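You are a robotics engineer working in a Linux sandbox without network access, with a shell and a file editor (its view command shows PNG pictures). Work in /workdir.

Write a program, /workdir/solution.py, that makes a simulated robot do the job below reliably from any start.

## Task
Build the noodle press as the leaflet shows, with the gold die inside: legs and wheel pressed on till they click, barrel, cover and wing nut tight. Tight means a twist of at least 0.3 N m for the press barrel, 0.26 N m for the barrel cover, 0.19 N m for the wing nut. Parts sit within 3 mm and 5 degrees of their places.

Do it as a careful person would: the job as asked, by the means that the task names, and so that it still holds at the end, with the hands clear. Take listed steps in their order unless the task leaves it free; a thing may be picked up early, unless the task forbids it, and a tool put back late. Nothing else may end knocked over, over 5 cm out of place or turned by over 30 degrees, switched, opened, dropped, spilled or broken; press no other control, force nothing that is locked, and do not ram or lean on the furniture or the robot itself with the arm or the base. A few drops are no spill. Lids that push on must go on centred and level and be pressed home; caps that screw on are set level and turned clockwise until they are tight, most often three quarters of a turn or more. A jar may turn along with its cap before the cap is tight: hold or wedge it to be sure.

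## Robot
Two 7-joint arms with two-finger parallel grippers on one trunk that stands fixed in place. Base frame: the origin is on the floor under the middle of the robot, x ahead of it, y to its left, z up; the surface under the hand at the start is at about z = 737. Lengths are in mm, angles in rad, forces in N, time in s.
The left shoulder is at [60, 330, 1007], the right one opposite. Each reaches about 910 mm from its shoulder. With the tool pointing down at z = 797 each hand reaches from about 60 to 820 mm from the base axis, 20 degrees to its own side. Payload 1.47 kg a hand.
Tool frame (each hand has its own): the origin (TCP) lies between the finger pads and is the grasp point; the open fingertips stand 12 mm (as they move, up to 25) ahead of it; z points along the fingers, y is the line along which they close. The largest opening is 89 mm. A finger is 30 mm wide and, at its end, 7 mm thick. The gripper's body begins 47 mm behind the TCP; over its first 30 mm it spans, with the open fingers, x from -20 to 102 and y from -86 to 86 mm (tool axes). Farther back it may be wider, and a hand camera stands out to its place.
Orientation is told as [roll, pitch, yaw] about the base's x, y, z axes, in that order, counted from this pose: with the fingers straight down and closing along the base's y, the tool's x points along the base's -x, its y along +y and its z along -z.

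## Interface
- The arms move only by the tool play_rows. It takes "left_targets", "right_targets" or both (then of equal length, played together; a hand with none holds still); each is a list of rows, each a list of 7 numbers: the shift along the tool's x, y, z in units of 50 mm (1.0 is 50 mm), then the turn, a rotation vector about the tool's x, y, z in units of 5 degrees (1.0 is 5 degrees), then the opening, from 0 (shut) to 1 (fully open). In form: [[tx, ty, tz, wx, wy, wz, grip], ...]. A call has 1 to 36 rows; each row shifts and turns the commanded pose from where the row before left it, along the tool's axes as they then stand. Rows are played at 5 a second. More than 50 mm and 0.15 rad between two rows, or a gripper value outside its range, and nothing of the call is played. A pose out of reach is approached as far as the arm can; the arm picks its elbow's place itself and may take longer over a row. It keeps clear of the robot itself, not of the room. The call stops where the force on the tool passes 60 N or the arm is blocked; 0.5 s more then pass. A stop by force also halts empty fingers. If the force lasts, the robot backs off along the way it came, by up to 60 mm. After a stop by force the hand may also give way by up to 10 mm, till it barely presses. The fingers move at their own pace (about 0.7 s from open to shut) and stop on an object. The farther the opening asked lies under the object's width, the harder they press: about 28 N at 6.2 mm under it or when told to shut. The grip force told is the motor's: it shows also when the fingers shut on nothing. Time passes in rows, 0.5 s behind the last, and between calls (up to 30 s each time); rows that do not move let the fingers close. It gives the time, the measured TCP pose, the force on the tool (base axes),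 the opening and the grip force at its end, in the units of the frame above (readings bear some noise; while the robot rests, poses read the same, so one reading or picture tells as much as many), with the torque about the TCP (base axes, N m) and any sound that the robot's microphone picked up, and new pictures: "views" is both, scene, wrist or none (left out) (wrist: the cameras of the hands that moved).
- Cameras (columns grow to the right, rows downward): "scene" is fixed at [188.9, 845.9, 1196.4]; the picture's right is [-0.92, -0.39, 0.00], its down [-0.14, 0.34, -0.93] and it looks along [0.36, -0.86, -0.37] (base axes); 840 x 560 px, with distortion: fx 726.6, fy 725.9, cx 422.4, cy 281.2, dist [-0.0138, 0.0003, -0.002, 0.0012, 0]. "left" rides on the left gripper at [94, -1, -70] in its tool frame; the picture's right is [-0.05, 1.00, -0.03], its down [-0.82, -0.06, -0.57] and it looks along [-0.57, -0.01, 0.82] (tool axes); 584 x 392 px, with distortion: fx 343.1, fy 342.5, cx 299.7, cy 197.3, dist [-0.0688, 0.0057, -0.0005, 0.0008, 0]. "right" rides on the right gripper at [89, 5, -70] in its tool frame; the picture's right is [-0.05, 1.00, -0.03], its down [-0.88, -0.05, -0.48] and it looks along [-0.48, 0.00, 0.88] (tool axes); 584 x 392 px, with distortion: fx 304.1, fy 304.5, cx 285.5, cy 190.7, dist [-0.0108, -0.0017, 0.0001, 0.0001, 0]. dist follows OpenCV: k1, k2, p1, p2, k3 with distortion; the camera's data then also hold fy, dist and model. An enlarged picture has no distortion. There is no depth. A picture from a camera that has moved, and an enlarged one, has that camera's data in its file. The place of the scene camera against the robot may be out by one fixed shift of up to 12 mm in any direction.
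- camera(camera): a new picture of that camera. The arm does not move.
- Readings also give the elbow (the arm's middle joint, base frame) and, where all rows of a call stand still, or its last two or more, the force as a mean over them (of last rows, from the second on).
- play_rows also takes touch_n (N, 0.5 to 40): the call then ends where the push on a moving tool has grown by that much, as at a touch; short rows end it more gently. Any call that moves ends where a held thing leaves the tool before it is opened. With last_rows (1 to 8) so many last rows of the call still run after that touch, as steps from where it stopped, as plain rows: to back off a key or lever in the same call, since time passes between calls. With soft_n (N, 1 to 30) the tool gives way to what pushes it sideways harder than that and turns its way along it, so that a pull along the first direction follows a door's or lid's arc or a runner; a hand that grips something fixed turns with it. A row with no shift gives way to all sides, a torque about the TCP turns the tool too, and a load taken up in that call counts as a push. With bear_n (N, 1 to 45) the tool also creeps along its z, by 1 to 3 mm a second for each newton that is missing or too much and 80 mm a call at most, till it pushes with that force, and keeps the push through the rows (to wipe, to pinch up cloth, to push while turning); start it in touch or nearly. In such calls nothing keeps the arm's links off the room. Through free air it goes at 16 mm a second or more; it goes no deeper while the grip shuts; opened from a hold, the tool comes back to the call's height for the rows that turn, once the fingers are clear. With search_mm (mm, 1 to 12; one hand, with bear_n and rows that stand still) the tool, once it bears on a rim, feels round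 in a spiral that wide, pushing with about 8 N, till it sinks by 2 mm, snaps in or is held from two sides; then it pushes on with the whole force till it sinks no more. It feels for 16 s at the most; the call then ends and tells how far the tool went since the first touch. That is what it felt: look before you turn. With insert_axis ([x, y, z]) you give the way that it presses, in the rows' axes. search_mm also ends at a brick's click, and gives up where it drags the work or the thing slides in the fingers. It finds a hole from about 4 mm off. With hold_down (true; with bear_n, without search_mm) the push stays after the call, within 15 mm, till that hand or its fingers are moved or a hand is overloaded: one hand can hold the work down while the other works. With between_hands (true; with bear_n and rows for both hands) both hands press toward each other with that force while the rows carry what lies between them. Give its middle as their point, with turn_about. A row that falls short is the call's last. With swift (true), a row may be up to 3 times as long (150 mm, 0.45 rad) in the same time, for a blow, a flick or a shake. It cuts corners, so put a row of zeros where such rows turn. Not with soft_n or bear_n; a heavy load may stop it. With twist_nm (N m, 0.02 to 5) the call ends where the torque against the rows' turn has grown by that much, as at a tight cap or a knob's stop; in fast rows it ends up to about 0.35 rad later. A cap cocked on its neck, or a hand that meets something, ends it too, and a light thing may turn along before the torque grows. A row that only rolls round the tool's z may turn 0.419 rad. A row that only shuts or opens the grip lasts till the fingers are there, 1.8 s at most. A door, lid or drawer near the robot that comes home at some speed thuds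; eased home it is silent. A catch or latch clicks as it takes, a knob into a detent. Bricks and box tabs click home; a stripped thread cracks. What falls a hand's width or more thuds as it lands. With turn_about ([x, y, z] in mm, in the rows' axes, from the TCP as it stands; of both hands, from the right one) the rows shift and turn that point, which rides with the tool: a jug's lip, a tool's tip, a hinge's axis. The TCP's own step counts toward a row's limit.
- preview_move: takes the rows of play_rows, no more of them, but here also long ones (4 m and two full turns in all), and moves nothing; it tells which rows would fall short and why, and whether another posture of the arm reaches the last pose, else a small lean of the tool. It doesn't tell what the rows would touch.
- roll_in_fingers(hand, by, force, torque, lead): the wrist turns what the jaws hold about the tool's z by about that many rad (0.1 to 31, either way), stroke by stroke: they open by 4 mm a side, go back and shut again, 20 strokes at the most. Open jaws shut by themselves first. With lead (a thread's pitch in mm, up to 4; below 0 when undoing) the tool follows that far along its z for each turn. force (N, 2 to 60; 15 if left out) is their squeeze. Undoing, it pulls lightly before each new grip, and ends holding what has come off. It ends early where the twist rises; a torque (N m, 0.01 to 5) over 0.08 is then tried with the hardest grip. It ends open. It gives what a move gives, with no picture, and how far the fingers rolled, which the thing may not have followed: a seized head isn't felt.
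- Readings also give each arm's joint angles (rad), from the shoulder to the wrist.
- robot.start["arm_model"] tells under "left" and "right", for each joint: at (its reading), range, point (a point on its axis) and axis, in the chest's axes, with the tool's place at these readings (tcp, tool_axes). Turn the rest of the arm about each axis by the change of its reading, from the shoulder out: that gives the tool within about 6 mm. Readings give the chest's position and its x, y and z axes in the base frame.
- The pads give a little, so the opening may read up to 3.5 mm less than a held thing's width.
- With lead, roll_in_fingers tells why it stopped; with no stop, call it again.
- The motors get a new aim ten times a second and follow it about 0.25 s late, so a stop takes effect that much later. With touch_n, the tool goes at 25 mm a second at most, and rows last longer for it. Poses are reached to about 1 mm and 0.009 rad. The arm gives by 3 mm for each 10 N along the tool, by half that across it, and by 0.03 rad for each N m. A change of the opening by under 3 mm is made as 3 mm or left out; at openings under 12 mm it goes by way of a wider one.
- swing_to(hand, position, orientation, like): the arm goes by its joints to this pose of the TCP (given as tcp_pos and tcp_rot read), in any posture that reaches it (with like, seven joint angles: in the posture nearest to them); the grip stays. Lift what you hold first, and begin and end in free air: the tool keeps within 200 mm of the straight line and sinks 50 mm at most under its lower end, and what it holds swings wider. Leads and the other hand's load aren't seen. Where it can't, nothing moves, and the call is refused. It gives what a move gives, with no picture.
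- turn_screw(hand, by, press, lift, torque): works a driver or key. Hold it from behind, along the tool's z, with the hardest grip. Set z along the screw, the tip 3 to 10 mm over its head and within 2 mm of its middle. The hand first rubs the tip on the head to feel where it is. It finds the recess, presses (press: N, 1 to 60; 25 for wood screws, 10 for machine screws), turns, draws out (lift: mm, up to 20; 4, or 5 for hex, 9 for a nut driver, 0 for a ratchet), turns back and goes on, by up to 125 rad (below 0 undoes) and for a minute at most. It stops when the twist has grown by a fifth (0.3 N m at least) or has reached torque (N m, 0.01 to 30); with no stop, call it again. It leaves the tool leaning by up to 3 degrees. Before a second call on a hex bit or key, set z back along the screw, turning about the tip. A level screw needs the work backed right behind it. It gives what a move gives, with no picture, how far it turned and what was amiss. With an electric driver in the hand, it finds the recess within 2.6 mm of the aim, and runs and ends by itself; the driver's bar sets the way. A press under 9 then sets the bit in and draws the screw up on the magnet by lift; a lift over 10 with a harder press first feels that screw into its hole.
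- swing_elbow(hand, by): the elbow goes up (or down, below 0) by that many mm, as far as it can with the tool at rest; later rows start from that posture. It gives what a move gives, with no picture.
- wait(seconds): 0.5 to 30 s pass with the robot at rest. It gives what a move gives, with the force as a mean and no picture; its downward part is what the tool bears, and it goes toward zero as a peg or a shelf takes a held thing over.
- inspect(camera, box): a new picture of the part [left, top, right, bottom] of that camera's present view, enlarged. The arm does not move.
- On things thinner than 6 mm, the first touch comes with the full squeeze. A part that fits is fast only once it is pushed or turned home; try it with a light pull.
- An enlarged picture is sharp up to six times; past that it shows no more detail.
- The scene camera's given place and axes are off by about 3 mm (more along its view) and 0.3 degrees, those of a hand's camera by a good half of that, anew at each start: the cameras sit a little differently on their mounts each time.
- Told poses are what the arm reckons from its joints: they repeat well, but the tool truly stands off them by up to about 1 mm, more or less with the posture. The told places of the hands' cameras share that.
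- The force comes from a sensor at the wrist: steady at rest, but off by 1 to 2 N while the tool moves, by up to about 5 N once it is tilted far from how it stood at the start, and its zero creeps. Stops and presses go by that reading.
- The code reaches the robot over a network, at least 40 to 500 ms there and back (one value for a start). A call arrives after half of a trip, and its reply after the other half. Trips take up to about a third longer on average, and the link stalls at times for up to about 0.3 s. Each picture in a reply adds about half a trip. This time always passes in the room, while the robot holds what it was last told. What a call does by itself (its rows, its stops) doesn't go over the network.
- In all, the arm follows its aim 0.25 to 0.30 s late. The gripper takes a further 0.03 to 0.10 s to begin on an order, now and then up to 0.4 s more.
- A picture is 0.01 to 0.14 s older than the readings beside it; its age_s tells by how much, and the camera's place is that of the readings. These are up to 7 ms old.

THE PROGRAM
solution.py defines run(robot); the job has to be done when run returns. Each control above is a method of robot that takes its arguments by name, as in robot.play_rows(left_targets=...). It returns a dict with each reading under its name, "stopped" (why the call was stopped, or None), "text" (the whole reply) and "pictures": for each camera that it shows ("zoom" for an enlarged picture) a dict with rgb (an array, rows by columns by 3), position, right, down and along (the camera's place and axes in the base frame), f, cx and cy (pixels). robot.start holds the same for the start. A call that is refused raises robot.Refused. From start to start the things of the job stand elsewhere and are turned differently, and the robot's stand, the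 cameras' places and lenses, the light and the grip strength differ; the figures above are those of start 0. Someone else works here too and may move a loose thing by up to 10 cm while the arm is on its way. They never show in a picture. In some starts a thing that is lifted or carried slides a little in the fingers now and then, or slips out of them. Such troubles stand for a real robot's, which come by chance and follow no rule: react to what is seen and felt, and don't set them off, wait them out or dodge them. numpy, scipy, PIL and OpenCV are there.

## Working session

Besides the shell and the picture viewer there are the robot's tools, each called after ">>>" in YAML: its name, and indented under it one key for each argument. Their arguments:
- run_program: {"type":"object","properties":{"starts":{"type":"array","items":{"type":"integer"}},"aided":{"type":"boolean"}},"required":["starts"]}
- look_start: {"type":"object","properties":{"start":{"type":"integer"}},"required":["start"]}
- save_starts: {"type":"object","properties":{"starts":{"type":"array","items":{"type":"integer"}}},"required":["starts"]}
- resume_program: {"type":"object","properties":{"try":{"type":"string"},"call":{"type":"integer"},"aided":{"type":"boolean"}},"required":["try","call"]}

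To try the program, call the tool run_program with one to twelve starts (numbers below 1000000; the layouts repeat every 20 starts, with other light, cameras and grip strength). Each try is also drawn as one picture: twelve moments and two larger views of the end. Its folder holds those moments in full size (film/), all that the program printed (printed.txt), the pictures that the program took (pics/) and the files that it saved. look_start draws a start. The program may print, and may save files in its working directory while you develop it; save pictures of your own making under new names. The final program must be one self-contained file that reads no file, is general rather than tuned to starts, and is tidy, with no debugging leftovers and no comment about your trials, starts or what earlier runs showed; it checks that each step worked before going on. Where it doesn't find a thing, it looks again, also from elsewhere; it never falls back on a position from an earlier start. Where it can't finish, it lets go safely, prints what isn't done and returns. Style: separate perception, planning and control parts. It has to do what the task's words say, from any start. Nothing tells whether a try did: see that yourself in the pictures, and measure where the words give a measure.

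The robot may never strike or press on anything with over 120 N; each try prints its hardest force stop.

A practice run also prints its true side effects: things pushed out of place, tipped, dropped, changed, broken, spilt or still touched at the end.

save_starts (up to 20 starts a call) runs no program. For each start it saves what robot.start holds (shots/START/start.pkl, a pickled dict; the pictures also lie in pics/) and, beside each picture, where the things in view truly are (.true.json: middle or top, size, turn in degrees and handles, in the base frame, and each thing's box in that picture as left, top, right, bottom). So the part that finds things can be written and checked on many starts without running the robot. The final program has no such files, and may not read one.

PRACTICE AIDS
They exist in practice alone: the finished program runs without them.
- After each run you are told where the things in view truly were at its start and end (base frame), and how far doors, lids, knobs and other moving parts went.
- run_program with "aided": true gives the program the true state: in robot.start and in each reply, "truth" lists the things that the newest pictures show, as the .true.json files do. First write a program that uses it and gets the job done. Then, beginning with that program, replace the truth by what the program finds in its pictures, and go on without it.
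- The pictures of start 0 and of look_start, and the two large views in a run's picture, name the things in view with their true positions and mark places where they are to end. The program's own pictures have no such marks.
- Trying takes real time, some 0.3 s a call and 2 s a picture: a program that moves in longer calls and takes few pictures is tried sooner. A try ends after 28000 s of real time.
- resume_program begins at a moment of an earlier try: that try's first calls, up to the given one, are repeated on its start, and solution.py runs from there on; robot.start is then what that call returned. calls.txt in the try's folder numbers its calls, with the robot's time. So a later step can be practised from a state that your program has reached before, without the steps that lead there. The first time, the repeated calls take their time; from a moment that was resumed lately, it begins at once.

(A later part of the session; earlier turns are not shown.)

>>> run_program:
  starts: [0,1,3]
  aided: true

```text
start 0: the program ran to its end; ended at 44 s after 59 calls; force stops 0; side effects: none; picture: runs/011_start0/film.png
truly, at the start (base frame, mm): catch bowl middle [678.0, 380.0, 764.0], turned 148.0 degrees; collar plate middle [603.0, 194.0, 768.0], turned 96.0 degrees; gold noodle die middle [485.0, -203.0, 760.0], turned -86.0 degrees; sealing ring middle [533.0, 336.0, 758.0], turned -86.0 degrees; press piston middle [679.0, -228.0, 809.0], turned 114.0 degrees; washer middle [572.0, -220.0, 756.0], turned -105.0 degrees; white noodle die middle [480.0, -131.0, 760.0], turned -86.0 degrees; black noodle die middle [496.0, -266.0, 760.0], turned 10.0 degrees; press leg middle [452.0, 264.0, 788.0], turned 88.0 degrees; press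 leg middle [455.0, 216.0, 788.0], turned 6.0 degrees; press leg middle [436.0, 184.0, 785.0], turned -170.0 degrees; press leg middle [440.0, 113.0, 785.0], turned -177.0 degrees; press barrel middle [421.0, -18.0, 771.0], turned 121.0 degrees; barrel cover middle [666.0, -298.0, 759.0], turned -122.0 degrees; hand wheel middle [584.0, -289.0, 757.0], turned 132.0 degrees; wing nut middle [547.0, -167.0, 754.0], turned -171.0 degrees
truly, at the end (base frame, mm): catch bowl middle [678.0, 380.0, 764.0], turned 148.0 degrees; collar plate middle [603.0, 194.0, 768.0], turned 96.0 degrees; gold noodle die middle [485.0, -203.0, 760.0], turned -86.0 degrees; sealing ring middle [533.0, 336.0, 758.0], turned -86.0 degrees; press piston middle [679.0, -228.0, 809.0], turned 114.0 degrees; washer middle [572.0, -220.0, 756.0], turned -105.0 degrees; white noodle die middle [480.0, -131.0, 760.0], turned -86.0 degrees; black noodle die middle [496.0, -266.0, 760.0], turned 10.0 degrees; press leg middle [452.0, 264.0, 788.0], turned 88.0 degrees; press leg middle [455.0, 216.0, 788.0], turned 6.0 degrees; press leg middle [436.0, 184.0, 785.0], turned -170.0 degrees; press leg middle [440.0, 113.0, 785.0], turned -177.0 degrees; press barrel middle [421.0, -18.0, 771.0], turned 121.0 degrees; barrel cover middle [666.0, -298.0, 759.0], turned -122.0 degrees; hand wheel middle [584.0, -289.0, 757.0], turned 132.0 degrees; wing nut middle [547.0, -167.0, 754.0], turned -171.0 degrees
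swing left [ 461.  197. 1070.] 25 0 1.6 hd 0.32 -2.39 [0.55, -0.194, -0.208, 1.948, -0.038, 1.386, -2.351] None [ 0.2  0.3 -0.2]
swing right [ 461. -203. 1070.] -25 0 1.5 hd 0.31 -2.4 [0.557, -0.202, -0.222, 1.955, -0.047, 1.386, -2.356] None [-0.1 -0.2  0.4]
swing left [ 668.  197. 1028.] 180 25 10.2 hd 0.26 0.26 [-0.222, 0.213, 0.506, 1.785, -0.307, 0.761, 0.428] None [ 0.4 -0.2 -0.3]
swing right [ 668. -203. 1028.] -180 25 4.0 hd 0.25 0.25 [-0.264, 0.209, 0.539, 1.794, -0.312, 0.761, 0.428] None [-0.5 -0.5 -0.4]
survey done 19.7 34.91958212852478
swing right [ 549. -150.  940.] -120 10 7.5 hd 0.29 -0.76 [0.742, 0.117, -0.443, 2.03, 0.211, 0.888, -0.864] None [-0.3 -0.   0.3]
swing right [ 563. -172.  940.] -220 10 3.5 hd 0.38 1.08 [-0.005, 0.168, 0.384, 1.953, -0.26, 0.963, 1.216] None [0.3 0.5 0.7]
swing left [ 400.  400. 1080.] 180 0 2.0 hd -0.2 -0.2 [-0.202, -0.443, 0.0, 2.143, -0.002, 1.443, -0.201] None [-0.3  0.   0.4]
swing right [423.  -1. 957.] -120 10 2.7 hd 0.7 -0.34 [0.468, -0.037, 0.246, 2.159, 0.087, 0.853, -0.386] None [-0.7  0.5 -0.2]
swing right [437. -23. 957.] -220 10 3.3 hd 0.78 1.48 [0.492, 0.051, 0.271, 2.025, -0.22, 1.059, 1.564] None [-0.2  0.1  0.3]
done 43.4 51.67331528663635 1799105558.688285

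start 1: the program ran to its end; ended at 31 s after 52 calls; force stops 0; side effects: none; picture: runs/011_start1/film.png
truly, at the start (base frame, mm): catch bowl middle [743.0, 137.0, 752.0], turned 135.0 degrees; collar plate middle [607.0, -33.0, 761.0], turned -131.0 degrees; gold noodle die middle [445.0, -400.0, 753.0], turned -94.0 degrees; sealing ring middle [561.0, 115.0, 751.0], turned -94.0 degrees; press piston middle [621.0, -480.0, 801.0], turned -97.0 degrees; washer middle [527.0, -428.0, 749.0], turned 77.0 degrees; white noodle die middle [459.0, -323.0, 753.0], turned -158.0 degrees; black noodle die middle [441.0, -469.0, 753.0], turned -94.0 degrees; press leg middle [453.0, 52.0, 778.0], turned -96.0 degrees; press leg middle [471.0, 9.0, 781.0], turned 113.0 degrees; press leg middle [448.0, -26.0, 778.0], turned 115.0 degrees; press leg middle [465.0, -84.0, 781.0], turned 130.0 degrees; press barrel middle [626.0, -400.0, 781.0], turned -124.0 degrees; barrel cover middle [683.0, -582.0, 748.0], turned 95.0 degrees; hand wheel middle [514.0, -557.0, 751.0], turned -36.0 degrees; wing nut middle [557.0, -365.0, 748.0], turned 14.0 degrees
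truly, at the end (base frame, mm): catch bowl middle [743.0, 137.0, 752.0], turned 135.0 degrees; collar plate middle [607.0, -33.0, 761.0], turned -131.0 degrees; gold noodle die middle [445.0, -400.0, 753.0], turned -94.0 degrees; sealing ring middle [561.0, 115.0, 751.0], turned -94.0 degrees; press piston middle [621.0, -480.0, 801.0], turned -97.0 degrees; washer middle [527.0, -428.0, 749.0], turned 77.0 degrees; white noodle die middle [459.0, -323.0, 753.0], turned -158.0 degrees; black noodle die middle [441.0, -469.0, 753.0], turned -94.0 degrees; press leg middle [453.0, 52.0, 778.0], turned -96.0 degrees; press leg middle [471.0, 9.0, 781.0], turned 113.0 degrees; press leg middle [448.0, -26.0, 778.0], turned 115.0 degrees; press leg middle [465.0, -84.0, 781.0], turned 130.0 degrees; press barrel middle [626.0, -400.0, 781.0], turned -124.0 degrees; hand wheel middle [514.0, -557.0, 751.0], turned -36.0 degrees; wing nut middle [557.0, -365.0, 748.0], turned 14.0 degrees; press base middle [587.0, -222.0, 749.0], turned -94.0 degrees
swing left [ 449.   -5. 1063.] 25 0 1.5 hd 0.71 -1.99 [0.656, 0.117, 0.059, 1.627, -0.007, 1.398, -1.988] None [-0.2  0.3 -0.2]
swing right [ 449. -405. 1063.] -25 0 2.4 hd -0.19 -2.9 [0.014, -0.288, -0.176, 2.056, -0.049, 1.368, -2.854] None [ 0.2 -0.  -0.3]
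swing left [ 655.   -5. 1021.] 180 25 8.8 hd 0.6 0.6 [0.379, 0.457, 0.258, 1.421, -0.435, 0.948, 0.791] None [0.3 0.1 0.3]
swing right [ 655. -405. 1021.] -180 25 3.8 hd -0.15 -0.15 [0.417, 0.136, -0.583, 1.902, 0.209, 0.7, -0.276] None [0.7 0.3 0.3]
survey done 18.9 34.341373443603516
swing right [ 580. -357.  932.] -120 10 6.2 hd -0.14 -1.18 [0.209, 0.162, -0.335, 1.981, 0.262, 0.953, -1.318] None [ 0.   0.2 -0.2]
swing right [ 561. -389.  932.] -220 10 3.4 hd -0.06 0.63 [-0.23, 0.054, 0.148, 2.126, -0.15, 0.824, 0.709] None [-0.2 -0.1 -0. ]
done 30.7 41.602861404418945 1799105561.647831

start 3: the program ran to its end; ended at 36 s after 53 calls; force stops 0; side effects: none; picture: runs/011_start3/film.png
truly, at the start (base frame, mm): catch bowl middle [559.0, -432.0, 777.0], turned -101.0 degrees; collar plate middle [619.0, 58.0, 781.0], turned -125.0 degrees; gold noodle die middle [475.0, -342.0, 773.0], turned -86.0 degrees; sealing ring middle [527.0, 207.0, 771.0], turned -86.0 degrees; press piston middle [666.0, -391.0, 822.0], turned -111.0 degrees; washer middle [564.0, -360.0, 769.0], turned -72.0 degrees; white noodle die middle [471.0, -269.0, 773.0], turned -86.0 degrees; black noodle die middle [480.0, -414.0, 773.0], turned -86.0 degrees; press leg middle [444.0, 134.0, 802.0], turned -29.0 degrees; press leg middle [447.0, 85.0, 802.0], turned 115.0 degrees; press leg middle [450.0, 37.0, 802.0], turned 64.0 degrees; press leg middle [431.0, -8.0, 799.0], turned -12.0 degrees; press barrel middle [638.0, -299.0, 802.0], turned 82.0 degrees; barrel cover middle [666.0, -463.0, 772.0], turned -171.0 degrees; hand wheel middle [628.0, 209.0, 770.0], turned -109.0 degrees; wing nut middle [417.0, -121.0, 767.0], turned 171.0 degrees
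truly, at the end (base frame, mm): catch bowl middle [559.0, -432.0, 777.0], turned -101.0 degrees; collar plate middle [619.0, 58.0, 781.0], turned -125.0 degrees; gold noodle die middle [475.0, -342.0, 773.0], turned -86.0 degrees; sealing ring middle [527.0, 207.0, 771.0], turned -86.0 degrees; press piston middle [666.0, -391.0, 822.0], turned -111.0 degrees; washer middle [564.0, -360.0, 769.0], turned -72.0 degrees; white noodle die middle [471.0, -269.0, 773.0], turned -86.0 degrees; black noodle die middle [480.0, -414.0, 773.0], turned -86.0 degrees; press leg middle [444.0, 134.0, 802.0], turned -29.0 degrees; press leg middle [447.0, 85.0, 802.0], turned 115.0 degrees; press leg middle [450.0, 37.0, 802.0], turned 64.0 degrees; press leg middle [431.0, -8.0, 799.0], turned -12.0 degrees; press barrel middle [638.0, -299.0, 802.0], turned 82.0 degrees; barrel cover middle [666.0, -463.0, 772.0], turned -171.0 degrees; hand wheel middle [628.0, 209.0, 770.0], turned -109.0 degrees; wing nut middle [417.0, -121.0, 767.0], turned 171.0 degrees
swing left [ 454.   60. 1083.] 25 0 1.2 hd 0.6 -2.1 [0.586, -0.002, 0.012, 1.71, 0.0, 1.433, -2.103] None [ 0.5  0.1 -0.3]
swing right [ 454. -340. 1083.] -25 0 6.9 hd -0.02 -2.73 [0.187, -0.29, -0.178, 2.0, -0.051, 1.426, -2.683] None [0.1 0.3 0.2]
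swing left [ 660.   60. 1041.] 180 25 8.0 hd 0.5 0.5 [0.162, 0.351, 0.382, 1.541, -0.424, 0.92, 0.695] None [-0.2 -0.4 -0.2]
swing right [ 660. -340. 1041.] -180 25 3.7 hd -0.02 -0.02 [0.059, 0.101, -0.084, 1.864, 0.028, 0.742, -0.04] None [ 0.1 -0.7 -0.1]
survey done 22.0 34.653382539749146
swing left [ 400.  400. 1080.] 180 0 5.2 hd -0.2 -0.2 [-0.199, -0.445, -0.003, 2.145, -0.003, 1.442, -0.202] None [-0.6  0.5  0.3]
swing right [ 448. -111.  956.] -120 10 2.4 hd 0.45 -0.59 [-0.019, -0.187, 0.475, 2.292, 0.232, 0.887, -0.731] None [ 0.5 -0.5 -0.1]
swing right [ 421. -153.  956.] -220 10 4.1 hd 0.57 1.27 [0.85, -0.265, -0.295, 2.353, -0.286, 1.007, 1.408] None [0.3 0.4 0.2]
done 36.0 43.83667993545532 1799105562.5519996
```

```bash
cd /workdir; ls runs
```

```text
002_start1
003_start0
005_start0
006_start0
007_start2
008_start2
009_start2
010_start2
011_start0
011_start1
011_start3
```

>>> run_program:
  starts: [2,4,5,6,7,8,9,10,11,12,13,14]
  aided: true

```text
start 2: the program ran to its end; ended at 42 s after 52 calls; force stops 0; side effects: none; picture: runs/012_start2/film.png
truly, at the start (base frame, mm): catch bowl middle [658.0, 296.0, 776.0], turned -119.0 degrees; collar plate middle [568.0, 144.0, 780.0], turned -3.0 degrees; gold noodle die middle [369.0, -250.0, 772.0], turned 169.0 degrees; sealing ring middle [495.0, 279.0, 770.0], turned -94.0 degrees; press piston middle [553.0, -317.0, 822.0], turned 71.0 degrees; washer middle [455.0, -292.0, 768.0], turned -82.0 degrees; white noodle die middle [374.0, -188.0, 772.0], turned -94.0 degrees; black noodle die middle [363.0, -335.0, 772.0], turned -94.0 degrees; press leg middle [376.0, 216.0, 798.0], turned -41.0 degrees; press leg middle [399.0, 168.0, 801.0], turned 93.0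 degrees; press leg middle [395.0, 120.0, 801.0], turned -137.0 degrees; press leg middle [392.0, 71.0, 801.0], turned 74.0 degrees; press barrel middle [551.0, -252.0, 802.0], turned -10.0 degrees; barrel cover middle [562.0, -417.0, 771.0], turned -142.0 degrees; hand wheel middle [451.0, -370.0, 769.0], turned 94.0 degrees; wing nut middle [447.0, -245.0, 766.0], turned 15.0 degrees
truly, at the end (base frame, mm): catch bowl middle [658.0, 296.0, 776.0], turned -119.0 degrees; collar plate middle [568.0, 144.0, 780.0], turned -3.0 degrees; gold noodle die middle [369.0, -250.0, 772.0], turned 169.0 degrees; sealing ring middle [495.0, 279.0, 770.0], turned -94.0 degrees; press piston middle [553.0, -317.0, 822.0], turned 71.0 degrees; washer middle [455.0, -292.0, 768.0], turned -82.0 degrees; white noodle die middle [374.0, -188.0, 772.0], turned -94.0 degrees; black noodle die middle [363.0, -335.0, 772.0], turned -94.0 degrees; press leg middle [376.0, 216.0, 798.0], turned -41.0 degrees; press leg middle [399.0, 168.0, 801.0], turned 93.0 degrees; press leg middle [395.0, 120.0, 801.0], turned -137.0 degrees; press leg middle [392.0, 71.0, 801.0], turned 74.0 degrees; press barrel middle [551.0, -252.0, 802.0], turned -10.0 degrees; hand wheel middle [451.0, -370.0, 769.0], turned 94.0 degrees; wing nut middle [447.0, -245.0, 766.0], turned 15.0 degrees; press base middle [519.0, -76.0, 768.0], turned -94.0 degrees
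swing left [ 375.  143. 1082.] 25 0 1.8 hd 0.54 -2.17 [0.541, -0.382, -0.003, 2.089, -0.003, 1.431, -2.166] None [ 0.1  0.1 -0.3]
swing right [ 375. -257. 1082.] -25 0 2.4 hd 0.23 -2.48 [0.354, -0.529, -0.093, 2.199, -0.045, 1.471, -2.428] None [-0.5  0.3 -0.1]
swing left [ 581.  143. 1040.] 180 25 13.6 hd 0.43 0.43 [0.435, -0.035, -0.04, 2.019, -0.237, 0.768, 0.532] None [ 0.1  0.4 -0.8]
swing right [ 581. -257. 1040.] -180 25 4.1 hd 0.18 0.18 [0.478, -0.152, -0.304, 2.145, -0.173, 0.714, 0.274] None [-0.1  0.4  0.1]
survey done 24.5 39.60595703125
swing right [ 466. -218.  948.] -120 10 10.4 hd 0.18 -0.87 [-0.251, -0.246, 0.443, 2.361, 0.3, 0.911, -1.033] None [-0.6  0.2 -0.4]
swing right [ 470. -268.  948.] -220 10 3.9 hd 0.24 0.94 [0.518, -0.248, -0.293, 2.377, -0.265, 0.913, 1.084] None [-0.3 -0.  -0.3]
done 41.3 48.50119352340698 1799105652.8584747

start 4: the program ran to its end; ended at 55 s after 59 calls; force stops 0; side effects: none; picture: runs/012_start4/film.png
truly, at the start (base frame, mm): catch bowl middle [701.0, 236.0, 758.0], turned -118.0 degrees; collar plate middle [636.0, 101.0, 762.0], turned -155.0 degrees; gold noodle die middle [457.0, -301.0, 754.0], turned -95.0 degrees; sealing ring middle [593.0, 237.0, 752.0], turned -95.0 degrees; press piston middle [620.0, -355.0, 804.0], turned -2.0 degrees; washer middle [542.0, -333.0, 750.0], turned -75.0 degrees; white noodle die middle [463.0, -228.0, 754.0], turned -95.0 degrees; black noodle die middle [450.0, -374.0, 754.0], turned -95.0 degrees; press leg middle [473.0, 178.0, 780.0], turned 13.0 degrees; press leg middle [495.0, 128.0, 783.0], turned -103.0 degrees; press leg middle [490.0, 79.0, 783.0], turned -76.0 degrees; press leg middle [460.0, 24.0, 780.0], turned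 167.0 degrees; press barrel middle [483.0, -53.0, 770.0], turned -1.0 degrees; barrel cover middle [646.0, -423.0, 753.0], turned 128.0 degrees; hand wheel middle [555.0, -417.0, 751.0], turned 93.0 degrees; wing nut middle [394.0, -186.0, 737.0], turned -57.0 degrees
truly, at the end (base frame, mm): catch bowl middle [701.0, 236.0, 758.0], turned -118.0 degrees; collar plate middle [636.0, 101.0, 762.0], turned -155.0 degrees; gold noodle die middle [457.0, -301.0, 754.0], turned -95.0 degrees; sealing ring middle [593.0, 237.0, 752.0], turned -95.0 degrees; press piston middle [620.0, -355.0, 804.0], turned -2.0 degrees; washer middle [542.0, -333.0, 750.0], turned -75.0 degrees; white noodle die middle [463.0, -228.0, 754.0], turned -95.0 degrees; black noodle die middle [450.0, -374.0, 754.0], turned -95.0 degrees; press leg middle [473.0, 178.0, 780.0], turned 13.0 degrees; press leg middle [495.0, 128.0, 783.0], turned -103.0 degrees; press leg middle [490.0, 79.0, 783.0], turned -76.0 degrees; press leg middle [460.0, 24.0, 780.0], turned 167.0 degrees; press barrel middle [483.0, -53.0, 770.0], turned -1.0 degrees; barrel cover middle [646.0, -423.0, 753.0], turned 128.0 degrees; hand wheel middle [555.0, -417.0, 751.0], turned 93.0 degrees; wing nut middle [394.0, -186.0, 737.0], turned -57.0 degrees
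swing left [ 463.  101. 1064.] 25 0 2.8 hd 0.52 -2.19 [0.585, -0.052, -0.066, 1.82, -0.003, 1.374, -2.183] None [ 0.3 -0.1  0.1]
swing right [ 463. -299. 1064.] -25 0 2.0 hd 0.08 -2.63 [0.288, -0.26, -0.187, 2.028, -0.045, 1.368, -2.59] None [ 0.3 -0.3  0.2]
swing left [ 669.  101. 1022.] 180 25 13.9 hd 0.43 0.43 [-0.037, 0.344, 0.52, 1.628, -0.461, 0.853, 0.667] None [-0.1  0.8 -0.2]
swing right [ 669. -299. 1022.] -180 25 4.1 hd 0.06 0.06 [-0.503, 0.178, 0.595, 1.857, -0.194, 0.712, 0.182] None [0.6 0.3 0. ]
survey done 25.4 43.19392991065979
swing left [ 400.  400. 1080.] 180 0 10.4 hd -0.2 -0.2 [-0.187, -0.449, -0.016, 2.147, -0.005, 1.44, -0.197] None [-0.6  0.4  0.3]
swing right [ 394. -175.  928.] -120 10 2.3 hd 0.35 -0.7 [-0.143, -0.452, 0.503, 2.574, 0.431, 0.88, -0.976] None [-0.3  0.2 -0.4]
swing right [ 405. -188.  928.] -220 10 4.1 hd 0.52 1.21 [0.667, -0.332, -0.185, 2.506, -0.281, 0.916, 1.354] None [ 0.1  0.1 -0.2]
swing right [483. -42. 961.] -120 10 3.5 hd 0.55 -0.49 [0.679, 0.038, -0.112, 2.059, 0.106, 0.892, -0.538] None [ 0.5  0.6 -0.2]
swing right [494. -55. 961.] -220 10 3.7 hd 0.66 1.36 [0.4, 0.124, 0.243, 1.929, -0.227, 1.061, 1.449] None [ 0.3  0.3 -0.2]
done 54.5 60.54971504211426 1799105697.4987447

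start 5: the program ran to its end; ended at 39 s after 53 calls; force stops 0; side effects: none; picture: runs/012_start5/film.png
truly, at the start (base frame, mm): catch bowl middle [499.0, 404.0, 761.0], turned -124.0 degrees; collar plate middle [660.0, 244.0, 765.0], turned 43.0 degrees; gold noodle die middle [532.0, -186.0, 757.0], turned -87.0 degrees; sealing ring middle [594.0, 364.0, 755.0], turned -87.0 degrees; press piston middle [707.0, -241.0, 807.0], turned -59.0 degrees; washer middle [621.0, -206.0, 753.0], turned -106.0 degrees; white noodle die middle [526.0, -126.0, 757.0], turned 121.0 degrees; black noodle die middle [535.0, -259.0, 757.0], turned -87.0 degrees; press leg middle [510.0, 292.0, 786.0], turned -9.0 degrees; press leg middle [512.0, 243.0, 786.0], turned -87.0 degrees; press leg middle [492.0, 195.0, 783.0], turned -74.0 degrees; press leg middle [516.0, 146.0, 786.0], turned 46.0 degrees; press barrel middle [730.0, -173.0, 787.0], turned -132.0 degrees; barrel cover middle [736.0, -312.0, 756.0], turned 132.0 degrees; hand wheel middle [633.0, -290.0, 754.0], turned 106.0 degrees; wing nut middle [465.0, -25.0, 742.0], turned 8.0 degrees
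truly, at the end (base frame, mm): catch bowl middle [499.0, 404.0, 761.0], turned -124.0 degrees; collar plate middle [660.0, 244.0, 765.0], turned 43.0 degrees; gold noodle die middle [532.0, -186.0, 757.0], turned -87.0 degrees; sealing ring middle [594.0, 364.0, 755.0], turned -87.0 degrees; press piston middle [707.0, -241.0, 807.0], turned -59.0 degrees; washer middle [621.0, -206.0, 753.0], turned -106.0 degrees; white noodle die middle [526.0, -126.0, 757.0], turned 121.0 degrees; press leg middle [510.0, 292.0, 786.0], turned -9.0 degrees; press leg middle [512.0, 243.0, 786.0], turned -87.0 degrees; press leg middle [492.0, 195.0, 783.0], turned -74.0 degrees; press leg middle [516.0, 146.0, 786.0], turned 46.0 degrees; press barrel middle [730.0, -173.0, 787.0], turned -132.0 degrees; barrel cover middle [736.0, -312.0, 756.0], turned 132.0 degrees; hand wheel middle [633.0, -290.0, 754.0], turned 106.0 degrees; wing nut middle [465.0, -25.0, 742.0], turned 8.0 degrees; bamboo parts board middle [624.0, 28.0, 746.0], turned -87.0 degrees
swing left [ 514.  214. 1067.] 25 0 2.0 hd 0.25 -2.46 [0.393, -0.033, -0.143, 1.791, -0.005, 1.386, -2.45] None [0.5 0.3 0. ]
swing right [ 514. -186. 1067.] -25 0 1.4 hd 0.31 -2.4 [0.613, -0.009, -0.305, 1.763, -0.003, 1.389, -2.393] None [ 0.  -0.9  0.4]
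swing left [ 720.  214. 1025.] 180 25 12.2 hd 0.2 0.2 [-0.253, 0.408, 0.552, 1.552, -0.41, 0.841, 0.433] None [ 0.4 -0.1  0.4]
swing right [ 720. -186. 1025.] -180 25 4.1 hd 0.25 0.25 [-0.168, 0.424, 0.508, 1.52, -0.412, 0.852, 0.468] None [ 0.7 -0.   0.5]
survey done 22.2 38.98465824127197
swing left [ 400.  400. 1080.] 180 0 8.5 hd -0.2 -0.2 [-0.195, -0.452, -0.005, 2.152, -0.003, 1.435, -0.201] None [-0.6  0.4 -0.1]
swing right [469. -16. 931.] -120 10 2.1 hd 0.62 -0.43 [0.89, 0.086, -0.264, 2.098, 0.126, 0.805, -0.501] None [-0.4  0.3  0.4]
swing right [473. -31. 931.] -220 10 3.6 hd 0.72 1.42 [0.4, 0.154, 0.309, 1.983, -0.264, 0.998, 1.545] None [0.1 0.4 0.3]
done 38.9 49.22285294532776 1799105660.398642

start 6: the program ran to its end; ended at 31 s after 52 calls; force stops 0; side effects: none; picture: runs/012_start6/film.png
truly, at the start (base frame, mm): catch bowl middle [739.0, 215.0, 773.0], turned -80.0 degrees; collar plate middle [610.0, 21.0, 779.0], turned -70.0 degrees; gold noodle die middle [454.0, -345.0, 771.0], turned -94.0 degrees; sealing ring middle [573.0, 168.0, 769.0], turned -94.0 degrees; press piston middle [611.0, -400.0, 819.0], turned -18.0 degrees; washer middle [536.0, -374.0, 767.0], turned -93.0 degrees; white noodle die middle [459.0, -276.0, 771.0], turned -94.0 degrees; black noodle die middle [451.0, -426.0, 771.0], turned 8.0 degrees; press leg middle [485.0, 109.0, 799.0], turned -94.0 degrees; press leg middle [482.0, 63.0, 799.0], turned -171.0 degrees; press leg middle [479.0, 16.0, 799.0], turned -78.0 degrees; press leg middle [476.0, -30.0, 799.0], turned -131.0 degrees; press barrel middle [631.0, -314.0, 799.0], turned -15.0 degrees; barrel cover middle [635.0, -508.0, 770.0], turned -39.0 degrees; hand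 wheel middle [522.0, -456.0, 768.0], turned -115.0 degrees; wing nut middle [577.0, -302.0, 765.0], turned -68.0 degrees
truly, at the end (base frame, mm): catch bowl middle [739.0, 215.0, 773.0], turned -80.0 degrees; collar plate middle [610.0, 21.0, 779.0], turned -70.0 degrees; gold noodle die middle [454.0, -345.0, 771.0], turned -94.0 degrees; sealing ring middle [573.0, 168.0, 769.0], turned -94.0 degrees; press piston middle [611.0, -400.0, 819.0], turned -18.0 degrees; washer middle [536.0, -374.0, 767.0], turned -93.0 degrees; white noodle die middle [459.0, -276.0, 771.0], turned -94.0 degrees; black noodle die middle [451.0, -426.0, 771.0], turned 8.0 degrees; press leg middle [485.0, 109.0, 799.0], turned -94.0 degrees; press leg middle [482.0, 63.0, 799.0], turned -171.0 degrees; press leg middle [479.0, 16.0, 799.0], turned -78.0 degrees; press leg middle [476.0, -30.0, 799.0], turned -131.0 degrees; press barrel middle [631.0, -314.0, 799.0], turned -15.0 degrees; barrel cover middle [635.0, -508.0, 770.0], turned -39.0 degrees; hand wheel middle [522.0, -456.0, 768.0], turned -115.0 degrees; wing nut middle [577.0, -302.0, 765.0], turned -68.0 degrees
swing left [ 463.   45. 1081.] 25 0 1.6 hd 0.62 -2.09 [0.876, 0.054, -0.269, 1.653, 0.01, 1.438, -2.101] None [-0.1 -0.4  0.2]
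swing right [ 463. -355. 1081.] -25 0 2.4 hd -0.06 -2.77 [0.218, -0.262, -0.241, 1.979, -0.063, 1.417, -2.71] None [ 0.6  0.1 -0.3]
swing left [ 669.   45. 1039.] 180 25 8.7 hd 0.51 0.51 [0.169, 0.41, 0.412, 1.466, -0.459, 0.949, 0.723] None [-0.3 -0.1 -0.1]
swing right [ 669. -355. 1039.] -180 25 3.9 hd -0.05 -0.05 [0.127, 0.136, -0.182, 1.829, 0.059, 0.745, -0.082] None [ 0.4 -0.1  0.3]
survey done 18.9 37.601715087890625
swing right [ 592. -290.  954.] -120 10 6.0 hd -0.0 -1.05 [0.269, 0.162, -0.262, 1.915, 0.23, 0.99, -1.159] None [-0.2  0.3 -0.3]
swing right [ 586. -319.  954.] -220 10 3.4 hd 0.08 0.78 [-0.305, 0.122, 0.384, 1.976, -0.206, 0.941, 0.888] None [ 0.3  0.3 -0.2]
done 30.5 45.158132553100586 1799105696.684195

start 7: the program ran to its end; ended at 28 s after 53 calls; force stops 0; side effects: none; picture: runs/012_start7/film.png
truly, at the start (base frame, mm): catch bowl middle [572.0, 352.0, 767.0], turned 168.0 degrees; collar plate middle [526.0, 208.0, 771.0], turned 102.0 degrees; gold noodle die middle [427.0, -216.0, 763.0], turned -83.0 degrees; sealing ring middle [451.0, 339.0, 761.0], turned -83.0 degrees; press piston middle [647.0, -238.0, 813.0], turned -72.0 degrees; washer middle [518.0, -230.0, 758.0], turned 98.0 degrees; white noodle die middle [419.0, -143.0, 763.0], turned -83.0 degrees; black noodle die middle [436.0, -289.0, 763.0], turned -83.0 degrees; press leg middle [371.0, 260.0, 792.0], turned 52.0 degrees; press leg middle [377.0, 212.0, 792.0], turned -45.0 degrees; press leg middle [353.0, 164.0, 789.0], turned 115.0 degrees; press leg middle [364.0, 114.0, 789.0], turned -119.0 degrees; press barrel middle [624.0, -177.0, 792.0], turned -15.0 degrees; barrel cover middle [640.0, -345.0, 762.0], turned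 -114.0 degrees; hand wheel middle [511.0, -316.0, 760.0], turned -9.0 degrees; wing nut middle [391.0, 35.0, 757.0], turned -80.0 degrees
truly, at the end (base frame, mm): catch bowl middle [572.0, 352.0, 767.0], turned 168.0 degrees; collar plate middle [526.0, 208.0, 771.0], turned 102.0 degrees; gold noodle die middle [427.0, -216.0, 763.0], turned -83.0 degrees; sealing ring middle [451.0, 339.0, 761.0], turned -83.0 degrees; press piston middle [647.0, -238.0, 813.0], turned -72.0 degrees; washer middle [518.0, -230.0, 758.0], turned 98.0 degrees; white noodle die middle [419.0, -143.0, 763.0], turned -83.0 degrees; black noodle die middle [436.0, -289.0, 763.0], turned -83.0 degrees; press leg middle [371.0, 260.0, 792.0], turned 52.0 degrees; press leg middle [377.0, 212.0, 792.0], turned -45.0 degrees; press leg middle [353.0, 164.0, 789.0], turned 115.0 degrees; press leg middle [364.0, 114.0, 789.0], turned -119.0 degrees; press barrel middle [624.0, -177.0, 792.0], turned -15.0 degrees; barrel cover middle [640.0, -345.0, 762.0], turned -114.0 degrees; hand wheel middle [511.0, -316.0, 760.0], turned -9.0 degrees; wing nut middle [391.0, 35.0, 757.0], turned -80.0 degrees
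swing left [ 392.  186. 1073.] 25 0 1.8 hd 0.41 -2.3 [0.433, -0.398, -0.017, 2.129, -0.007, 1.408, -2.283] None [ 0.  -0.2 -0.6]
swing right [ 392. -214. 1073.] -25 0 1.7 hd 0.34 -2.37 [0.403, -0.433, -0.054, 2.155, -0.021, 1.421, -2.351] None [-0.4 -0.4 -0.4]
swing left [ 598.  186. 1031.] 180 25 7.1 hd 0.32 0.32 [0.284, -0.024, 0.014, 2.039, -0.192, 0.719, 0.419] None [-0.2  0.2 -0.5]
swing right [ 598. -214. 1031.] -180 25 3.9 hd 0.26 0.26 [0.365, -0.051, -0.124, 2.068, -0.162, 0.707, 0.337] None [ 0.1  0.2 -0.1]
survey done 16.6 35.93947982788086
swing left [ 400.  400. 1080.] 180 0 4.2 hd -0.2 -0.2 [-0.188, -0.452, -0.014, 2.15, -0.003, 1.435, -0.199] None [-0.6  0.8  0.3]
swing right [412.  31. 949.] -120 10 1.7 hd 0.77 -0.27 [0.627, 0.019, 0.157, 2.124, 0.058, 0.831, -0.304] None [-0.7  0.2 -0.1]
swing right [384.  15. 949.] -220 10 3.2 hd 0.92 1.62 [0.693, 0.031, 0.201, 2.066, -0.208, 1.058, 1.693] None [-0.1  0.3 -0. ]
done 27.9 44.54022288322449 1799105687.7434263

start 8: the program ran to its end; ended at 27 s after 52 calls; force stops 0; side effects: none; picture: runs/012_start8/film.png
truly, at the start (base frame, mm): catch bowl middle [687.0, 291.0, 755.0], turned 180.0 degrees; collar plate middle [578.0, 82.0, 763.0], turned -18.0 degrees; gold noodle die middle [482.0, -315.0, 756.0], turned -85.0 degrees; sealing ring middle [521.0, 210.0, 754.0], turned -85.0 degrees; press piston middle [721.0, -398.0, 803.0], turned 6.0 degrees; washer middle [567.0, -331.0, 752.0], turned 99.0 degrees; white noodle die middle [486.0, -238.0, 756.0], turned 2.0 degrees; black noodle die middle [484.0, -396.0, 756.0], turned 44.0 degrees; press leg middle [443.0, 138.0, 783.0], turned -25.0 degrees; press leg middle [447.0, 92.0, 783.0], turned 110.0 degrees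; press leg middle [451.0, 46.0, 783.0], turned -116.0 degrees; press leg middle [455.0, 0.0, 783.0], turned -85.0 degrees; press barrel middle [652.0, -290.0, 784.0], turned -56.0 degrees; barrel cover middle [660.0, -429.0, 755.0], turned 112.0 degrees; hand wheel middle [589.0, -396.0, 753.0], turned 125.0 degrees; wing nut middle [591.0, -272.0, 750.0], turned 129.0 degrees
truly, at the end (base frame, mm): catch bowl middle [687.0, 291.0, 755.0], turned 180.0 degrees; collar plate middle [578.0, 82.0, 763.0], turned -18.0 degrees; gold noodle die middle [482.0, -315.0, 756.0], turned -85.0 degrees; sealing ring middle [521.0, 210.0, 754.0], turned -85.0 degrees; press piston middle [721.0, -398.0, 803.0], turned 6.0 degrees; washer middle [567.0, -331.0, 752.0], turned 99.0 degrees; white noodle die middle [486.0, -238.0, 756.0], turned 2.0 degrees; black noodle die middle [484.0, -396.0, 756.0], turned 44.0 degrees; press leg middle [443.0, 138.0, 783.0], turned -25.0 degrees; press leg middle [447.0, 92.0, 783.0], turned 110.0 degrees; press leg middle [451.0, 46.0, 783.0], turned -116.0 degrees; press leg middle [455.0, 0.0, 783.0], turned -85.0 degrees; press barrel middle [652.0, -290.0, 784.0], turned -56.0 degrees; barrel cover middle [660.0, -429.0, 755.0], turned 112.0 degrees; hand wheel middle [589.0, -396.0, 753.0], turned 125.0 degrees; wing nut middle [591.0, -272.0, 750.0], turned 129.0 degrees
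swing left [ 462.   76. 1065.] 25 0 1.9 hd 0.56 -2.14 [0.681, -0.014, -0.119, 1.777, 0.0, 1.379, -2.143] None [ 0.4 -0.3  0.1]
swing right [ 462. -324. 1065.] -25 0 1.9 hd 0.02 -2.69 [0.241, -0.271, -0.195, 2.033, -0.051, 1.372, -2.641] None [ 0.2 -0.3  0.2]
swing left [ 668.   76. 1023.] 180 25 7.2 hd 0.47 0.47 [0.182, 0.351, 0.311, 1.585, -0.386, 0.859, 0.654] None [ 0.3  0.5 -0.2]
swing right [ 668. -324. 1023.] -180 25 3.8 hd 0.01 0.01 [-0.026, 0.138, 0.04, 1.873, -0.016, 0.695, 0.021] None [ 0.5  0.1 -0.3]
survey done 17.0 33.838064670562744
swing right [ 615. -258.  931.] -120 10 4.6 hd 0.06 -0.99 [0.424, 0.278, -0.377, 1.845, 0.298, 0.96, -1.145] None [0.5 0.1 0.1]
swing right [ 600. -298.  931.] -220 10 3.3 hd 0.12 0.82 [-0.328, 0.204, 0.457, 1.955, -0.284, 0.901, 0.979] None [ 0.1 -0.6 -0.3]
done 27.1 40.27356576919556 1799105698.245276

start 9: the program ran to its end; ended at 30 s after 53 calls; force stops 0; side effects: none; picture: runs/012_start9/film.png
truly, at the start (base frame, mm): catch bowl middle [404.0, 149.0, 759.0], turned 139.0 degrees; collar plate middle [567.0, 13.0, 763.0], turned 179.0 degrees; gold noodle die middle [408.0, -401.0, 755.0], turned -12.0 degrees; sealing ring middle [518.0, 147.0, 753.0], turned -93.0 degrees; press piston middle [592.0, -478.0, 806.0], turned 6.0 degrees; washer middle [490.0, -436.0, 751.0], turned 106.0 degrees; white noodle die middle [405.0, -332.0, 755.0], turned -93.0 degrees; black noodle die middle [398.0, -481.0, 755.0], turned -93.0 degrees; press leg middle [425.0, 82.0, 785.0], turned 36.0 degrees; press leg middle [422.0, 32.0, 785.0], turned -93.0 degrees; press leg middle [420.0, -18.0, 785.0], turned 118.0 degrees; press leg middle [418.0, -68.0, 785.0], turned 77.0 degrees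; press barrel middle [573.0, -368.0, 785.0], turned 130.0 degrees; barrel cover middle [607.0, -540.0, 754.0], turned 90.0 degrees; hand wheel middle [502.0, -507.0, 752.0], turned 10.0 degrees; wing nut middle [393.0, -261.0, 749.0], turned 65.0 degrees
truly, at the end (base frame, mm): catch bowl middle [404.0, 149.0, 759.0], turned 139.0 degrees; collar plate middle [567.0, 13.0, 763.0], turned 179.0 degrees; gold noodle die middle [408.0, -401.0, 755.0], turned -12.0 degrees; sealing ring middle [518.0, 147.0, 753.0], turned -93.0 degrees; press piston middle [592.0, -478.0, 806.0], turned 6.0 degrees; white noodle die middle [405.0, -332.0, 755.0], turned -93.0 degrees; black noodle die middle [398.0, -481.0, 755.0], turned -93.0 degrees; press leg middle [425.0, 82.0, 785.0], turned 36.0 degrees; press leg middle [422.0, 32.0, 785.0], turned -93.0 degrees; press leg middle [420.0, -18.0, 785.0], turned 118.0 degrees; press leg middle [418.0, -68.0, 785.0], turned 77.0 degrees; press barrel middle [573.0, -368.0, 785.0], turned 130.0 degrees; barrel cover middle [607.0, -540.0, 754.0], turned 90.0 degrees; hand wheel middle [502.0, -507.0, 752.0], turned 10.0 degrees; wing nut middle [393.0, -261.0, 749.0], turned 65.0 degrees; press base middle [550.0, -214.0, 751.0], turned -93.0 degrees
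swing left [4.070e+02 1.000e+00 1.065e+03] 25 0 1.5 hd 0.76 -1.95 [0.515, -0.005, 0.243, 1.766, 0.003, 1.379, -1.95] None [ 0.  -0.3 -0.2]
swing right [ 407. -399. 1065.] -25 0 2.1 hd -0.2 -2.9 [0.038, -0.431, -0.187, 2.169, -0.08, 1.4, -2.822] None [-0.1 -0.1 -0.4]
swing left [6.140e+02 1.000e+00 1.023e+03] 180 25 7.5 hd 0.63 0.63 [0.284, 0.328, 0.377, 1.611, -0.469, 0.911, 0.857] None [ 0.5  0.  -0.2]
swing right [ 614. -399. 1023.] -180 25 3.7 hd -0.15 -0.15 [-0.185, -0.024, 0.045, 2.065, 0.091, 0.674, -0.194] None [0.1 0.  0. ]
survey done 17.2 36.702914237976074
swing left [ 400.  400. 1080.] 180 0 4.9 hd -0.2 -0.2 [-0.192, -0.449, -0.007, 2.149, -0.005, 1.438, -0.199] None [-0.7  0.4  0. ]
swing right [ 405. -225.  932.] -120 10 1.8 hd 0.19 -0.85 [-0.176, -0.454, 0.389, 2.58, 0.382, 0.904, -1.091] None [-0.9 -0.1 -0.1]
swing right [ 426. -279.  932.] -220 10 3.5 hd 0.24 0.94 [0.543, -0.394, -0.323, 2.541, -0.337, 0.897, 1.136] None [ 0.5 -0.3  0.3]
done 29.6 46.791354179382324 1799105661.8826659

start 10: the program ran to its end; ended at 51 s after 53 calls; force stops 0; side effects: none; picture: runs/012_start10/film.png
truly, at the start (base frame, mm): catch bowl middle [751.0, 284.0, 763.0], turned -5.0 degrees; collar plate middle [717.0, 133.0, 767.0], turned -76.0 degrees; gold noodle die middle [562.0, -282.0, 759.0], turned -87.0 degrees; sealing ring middle [621.0, 273.0, 757.0], turned -87.0 degrees; press piston middle [720.0, -318.0, 809.0], turned -4.0 degrees; washer middle [651.0, -302.0, 754.0], turned 113.0 degrees; white noodle die middle [558.0, -208.0, 759.0], turned -87.0 degrees; black noodle die middle [566.0, -355.0, 759.0], turned -87.0 degrees; press leg middle [536.0, 200.0, 788.0], turned 41.0 degrees; press leg middle [539.0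, 150.0, 788.0], turned -87.0 degrees; press leg middle [541.0, 101.0, 788.0], turned -16.0 degrees; press leg middle [544.0, 52.0, 788.0], turned -87.0 degrees; press barrel middle [726.0, -248.0, 788.0], turned 120.0 degrees; barrel cover middle [787.0, -397.0, 758.0], turned -115.0 degrees; hand wheel middle [634.0, -407.0, 756.0], turned 50.0 degrees; wing nut middle [517.0, -49.0, 753.0], turned 98.0 degrees
truly, at the end (base frame, mm): catch bowl middle [751.0, 284.0, 763.0], turned -5.0 degrees; collar plate middle [717.0, 133.0, 767.0], turned -76.0 degrees; gold noodle die middle [562.0, -282.0, 759.0], turned -87.0 degrees; sealing ring middle [621.0, 273.0, 757.0], turned -87.0 degrees; press piston middle [720.0, -318.0, 809.0], turned -4.0 degrees; washer middle [651.0, -302.0, 754.0], turned 113.0 degrees; white noodle die middle [558.0, -208.0, 759.0], turned -87.0 degrees; black noodle die middle [566.0, -355.0, 759.0], turned -87.0 degrees; press leg middle [536.0, 200.0, 788.0], turned 41.0 degrees; press leg middle [539.0, 150.0, 788.0], turned -87.0 degrees; press leg middle [541.0, 101.0, 788.0], turned -16.0 degrees; press leg middle [544.0, 52.0, 788.0], turned -87.0 degrees; press barrel middle [726.0, -248.0, 788.0], turned 120.0 degrees; barrel cover middle [787.0, -397.0, 758.0], turned -115.0 degrees; wing nut middle [517.0, -49.0, 753.0], turned 98.0 degrees; bamboo parts board middle [654.0, -65.0, 747.0], turned -87.0 degrees
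swing left [ 546.  122. 1069.] 25 0 2.0 hd 0.4 -2.3 [0.347, 0.178, 0.063, 1.532, -0.009, 1.435, -2.297] None [ 0.3 -0.1 -0.7]
swing right [ 546. -278. 1069.] -25 0 3.6 hd 0.11 -2.6 [0.052, 0.033, 0.058, 1.712, -0.009, 1.398, -2.597] None [-0.3  0.1 -0.5]
swing left [ 752.  122. 1027.] 180 25 16.4 hd 0.34 0.34 [0.084, 0.604, 0.372, 1.215, -0.433, 0.976, 0.527] None [0.4 0.1 0.2]
swing right [ 752. -278. 1027.] -180 25 4.4 hd 0.09 0.09 [-0.311, 0.487, 0.518, 1.435, -0.372, 0.862, 0.286] None [-0.1 -0.1  0.1]
survey done 29.1 48.05254149436951
swing left [ 400.  400. 1080.] 180 0 12.5 hd -0.2 -0.2 [-0.19, -0.447, -0.01, 2.147, -0.003, 1.438, -0.197] None [-0.2  0.2 -0.1]
swing right [529. -34. 940.] -120 10 2.5 hd 0.52 -0.53 [0.932, 0.215, -0.428, 1.918, 0.232, 0.885, -0.663] None [ 0.  -0.2 -0.1]
swing right [529. -64. 940.] -220 10 4.0 hd 0.6 1.3 [0.375, 0.223, 0.22, 1.862, -0.251, 1.028, 1.415] None [ 0.  -0.4  0.3]
done 50.8 58.91696572303772 1799105658.836739

start 11: the program ran to its end; ended at 61 s after 59 calls; force stops 0; side effects: none; picture: runs/012_start11/film.png
truly, at the start (base frame, mm): catch bowl middle [643.0, 331.0, 754.0], turned 108.0 degrees; collar plate middle [555.0, 154.0, 762.0], turned 12.0 degrees; gold noodle die middle [447.0, -280.0, 755.0], turned -84.0 degrees; sealing ring middle [474.0, 252.0, 752.0], turned -84.0 degrees; press piston middle [619.0, -296.0, 802.0], turned 118.0 degrees; washer middle [534.0, -294.0, 750.0], turned 102.0 degrees; white noodle die middle [439.0, -210.0, 755.0], turned -84.0 degrees; black noodle die middle [455.0, -350.0, 755.0], turned -84.0 degrees; press leg middle [397.0, 178.0, 782.0], turned -84.0 degrees; press leg middle [402.0, 131.0, 782.0], turned 46.0 degrees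; press leg middle [387.0, 72.0, 779.0], turned -8.0 degrees; press leg middle [412.0, 37.0, 782.0], turned -84.0 degrees; press barrel middle [612.0, -230.0, 770.0], turned 168.0 degrees; barrel cover middle [663.0, -392.0, 754.0], turned -136.0 degrees; hand wheel middle [547.0, -398.0, 752.0], turned 130.0 degrees; wing nut middle [360.0, -114.0, 742.0], turned -132.0 degrees
truly, at the end (base frame, mm): catch bowl middle [643.0, 331.0, 754.0], turned 108.0 degrees; collar plate middle [555.0, 154.0, 762.0], turned 12.0 degrees; gold noodle die middle [447.0, -280.0, 755.0], turned -84.0 degrees; sealing ring middle [474.0, 252.0, 752.0], turned -84.0 degrees; press piston middle [619.0, -296.0, 802.0], turned 118.0 degrees; washer middle [534.0, -294.0, 750.0], turned 102.0 degrees; white noodle die middle [439.0, -210.0, 755.0], turned -84.0 degrees; black noodle die middle [455.0, -350.0, 755.0], turned -84.0 degrees; press leg middle [397.0, 178.0, 782.0], turned -84.0 degrees; press leg middle [402.0, 131.0, 782.0], turned 46.0 degrees; press leg middle [387.0, 72.0, 779.0], turned -8.0 degrees; press leg middle [412.0, 37.0, 782.0], turned -84.0 degrees; press barrel middle [612.0, -230.0, 770.0], turned 168.0 degrees; barrel cover middle [663.0, -392.0, 754.0], turned -136.0 degrees; hand wheel middle [547.0, -398.0, 752.0], turned 130.0 degrees; wing nut middle [360.0, -114.0, 742.0], turned -132.0 degrees
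swing left [ 418.  112. 1064.] 25 0 1.8 hd 0.55 -2.16 [0.546, -0.199, 0.002, 1.974, -0.002, 1.368, -2.161] None [ 0.4 -0.5  0. ]
swing right [ 418. -288. 1064.] -25 0 2.0 hd 0.12 -2.59 [0.349, -0.412, -0.185, 2.157, -0.079, 1.389, -2.51] None [-0.4 -0.2  0. ]
swing left [ 624.  112. 1022.] 180 25 17.0 hd 0.44 0.44 [-0.143, 0.178, 0.599, 1.843, -0.391, 0.782, 0.651] None [ 0.  -0.2  0. ]
swing right [ 624. -288. 1022.] -180 25 4.0 hd 0.09 0.09 [0.075, 0.0, 0.009, 2.044, -0.063, 0.661, 0.127] None [ 0.1 -0.4 -0.2]
survey done 27.6 44.13473343849182
swing left [ 400.  400. 1080.] 180 0 12.7 hd -0.2 -0.2 [-0.218, -0.447, 0.01, 2.147, 0.007, 1.438, -0.213] None [0.3 0.6 0.1]
swing right [381. -67. 920.] -120 10 2.0 hd 0.64 -0.4 [0.119, -0.272, 0.532, 2.473, 0.3, 0.759, -0.604] None [-0.8 -0.3 -0. ]
swing right [ 403. -142.  920.] -220 10 4.0 hd 0.62 1.32 [0.789, -0.244, -0.201, 2.449, -0.279, 0.902, 1.464] None [-0.1  0.4 -0. ]
swing right [ 633. -183.  948.] -120 10 4.4 hd 0.19 -0.85 [0.468, 0.351, -0.304, 1.691, 0.276, 1.019, -0.991] None [ 0.3 -0.4 -0.1]
swing right [ 655. -258.  948.] -220 10 4.0 hd 0.18 0.88 [-0.141, 0.386, 0.365, 1.649, -0.319, 1.038, 1.04] None [ 0.2 -0.2 -0.2]
done 60.2 63.01503610610962 1799105734.9176466

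start 12: the program ran to its end; ended at 39 s after 59 calls; force stops 0; side effects: none; picture: runs/012_start12/film.png
truly, at the start (base frame, mm): catch bowl middle [683.0, 196.0, 777.0], turned -164.0 degrees; collar plate middle [619.0, 51.0, 781.0], turned 121.0 degrees; gold noodle die middle [468.0, -356.0, 773.0], turned -87.0 degrees; sealing ring middle [528.0, 199.0, 771.0], turned -87.0 degrees; press piston middle [718.0, -388.0, 823.0], turned -90.0 degrees; washer middle [558.0, -376.0, 769.0], turned -98.0 degrees; white noodle die middle [464.0, -283.0, 773.0], turned -87.0 degrees; black noodle die middle [472.0, -430.0, 773.0], turned -87.0 degrees; press leg middle [443.0, 125.0, 802.0], turned 131.0 degrees; press leg middle [445.0, 76.0, 802.0], turned -87.0 degrees; press leg middle [448.0, 27.0, 802.0], turned 13.0 degrees; press leg middle [450.0, -22.0, 802.0], turned 65.0 degrees; press barrel middle [671.0, -303.0, 789.0], turned 174.0 degrees; barrel cover middle [706.0, -473.0, 772.0], turned 7.0 degrees; hand wheel middle [540.0, -477.0, 770.0], turned -79.0 degrees; wing nut middle [421.0, -197.0, 767.0], turned 97.0 degrees
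truly, at the end (base frame, mm): catch bowl middle [683.0, 196.0, 777.0], turned -164.0 degrees; collar plate middle [619.0, 51.0, 781.0], turned 121.0 degrees; gold noodle die middle [468.0, -356.0, 773.0], turned -87.0 degrees; sealing ring middle [528.0, 199.0, 771.0], turned -87.0 degrees; press piston middle [718.0, -388.0, 823.0], turned -90.0 degrees; washer middle [558.0, -376.0, 769.0], turned -98.0 degrees; white noodle die middle [464.0, -283.0, 773.0], turned -87.0 degrees; black noodle die middle [472.0, -430.0, 773.0], turned -87.0 degrees; press leg middle [443.0, 125.0, 802.0], turned 131.0 degrees; press leg middle [445.0, 76.0, 802.0], turned -87.0 degrees; press leg middle [448.0, 27.0, 802.0], turned 13.0 degrees; press leg middle [450.0, -22.0, 802.0], turned 65.0 degrees; press barrel middle [671.0, -303.0, 789.0], turned 174.0 degrees; barrel cover middle [706.0, -473.0, 772.0], turned 7.0 degrees; hand wheel middle [540.0, -477.0, 770.0], turned -79.0 degrees; wing nut middle [421.0, -197.0, 767.0], turned 97.0 degrees
swing left [ 452.   48. 1083.] 25 0 1.4 hd 0.62 -2.08 [0.731, 0.016, -0.108, 1.691, 0.002, 1.433, -2.082] None [-0.1 -0.2 -0.3]
swing right [ 452. -352. 1083.] -25 0 2.3 hd -0.06 -2.76 [0.232, -0.3, -0.243, 2.007, -0.072, 1.426, -2.697] None [0.4 0.3 0. ]
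swing left [ 658.   48. 1041.] 180 25 7.1 hd 0.52 0.52 [0.176, 0.374, 0.398, 1.511, -0.442, 0.939, 0.726] None [ 0.6  0.  -0.5]
swing right [ 658. -352. 1041.] -180 25 3.7 hd -0.05 -0.05 [0.096, 0.096, -0.145, 1.874, 0.047, 0.738, -0.072] None [-0.1  0.1  0.2]
survey done 16.7 28.72905468940735
swing left [ 400.  400. 1080.] 180 0 5.2 hd -0.2 -0.2 [-0.19, -0.443, -0.007, 2.145, -0.005, 1.436, -0.195] None [ 1.  -0.4 -0.4]
swing right [ 412. -165.  956.] -120 10 1.9 hd 0.36 -0.69 [-0.101, -0.403, 0.454, 2.466, 0.36, 0.935, -0.918] None [-0.4  0.1  0.1]
swing right [ 454. -194.  956.] -220 10 3.4 hd 0.44 1.14 [0.763, -0.23, -0.339, 2.327, -0.281, 0.977, 1.281] None [-0.3  0.6 -0. ]
swing right [ 662. -271.  978.] -120 10 3.6 hd 0.03 -1.02 [0.236, 0.386, -0.23, 1.545, 0.255, 1.14, -1.121] None [-0.4  0.4 -0.2]
swing right [ 704. -300.  978.] -220 10 3.4 hd 0.1 0.8 [-0.127, 0.525, 0.295, 1.351, -0.295, 1.178, 0.922] None [ 0.1 -0.3  0.5]
done 38.5 45.34892272949219 1799105741.3943884

start 13: the program ran to its end; ended at 46 s after 59 calls; force stops 0; side effects: none; picture: runs/012_start13/film.png
truly, at the start (base frame, mm): catch bowl middle [548.0, 267.0, 772.0], turned -79.0 degrees; collar plate middle [491.0, 120.0, 776.0], turned 177.0 degrees; gold noodle die middle [380.0, -291.0, 768.0], turned -87.0 degrees; sealing ring middle [442.0, 247.0, 766.0], turned -87.0 degrees; press piston middle [583.0, -325.0, 817.0], turned 124.0 degrees; washer middle [467.0, -311.0, 764.0], turned -104.0 degrees; white noodle die middle [377.0, -219.0, 768.0], turned -87.0 degrees; black noodle die middle [387.0, -353.0, 768.0], turned 40.0 degrees; press leg middle [331.0, 183.0, 793.0], turned -30.0 degrees; press leg middle [361.0, 129.0, 796.0],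 turned -142.0 degrees; press leg middle [363.0, 81.0, 796.0], turned 29.0 degrees; press leg middle [365.0, 34.0, 796.0], turned 154.0 degrees; press barrel middle [533.0, -259.0, 784.0], turned 69.0 degrees; barrel cover middle [612.0, -426.0, 767.0], turned 65.0 degrees; hand wheel middle [471.0, -413.0, 765.0], turned -13.0 degrees; wing nut middle [329.0, -165.0, 762.0], turned -74.0 degrees
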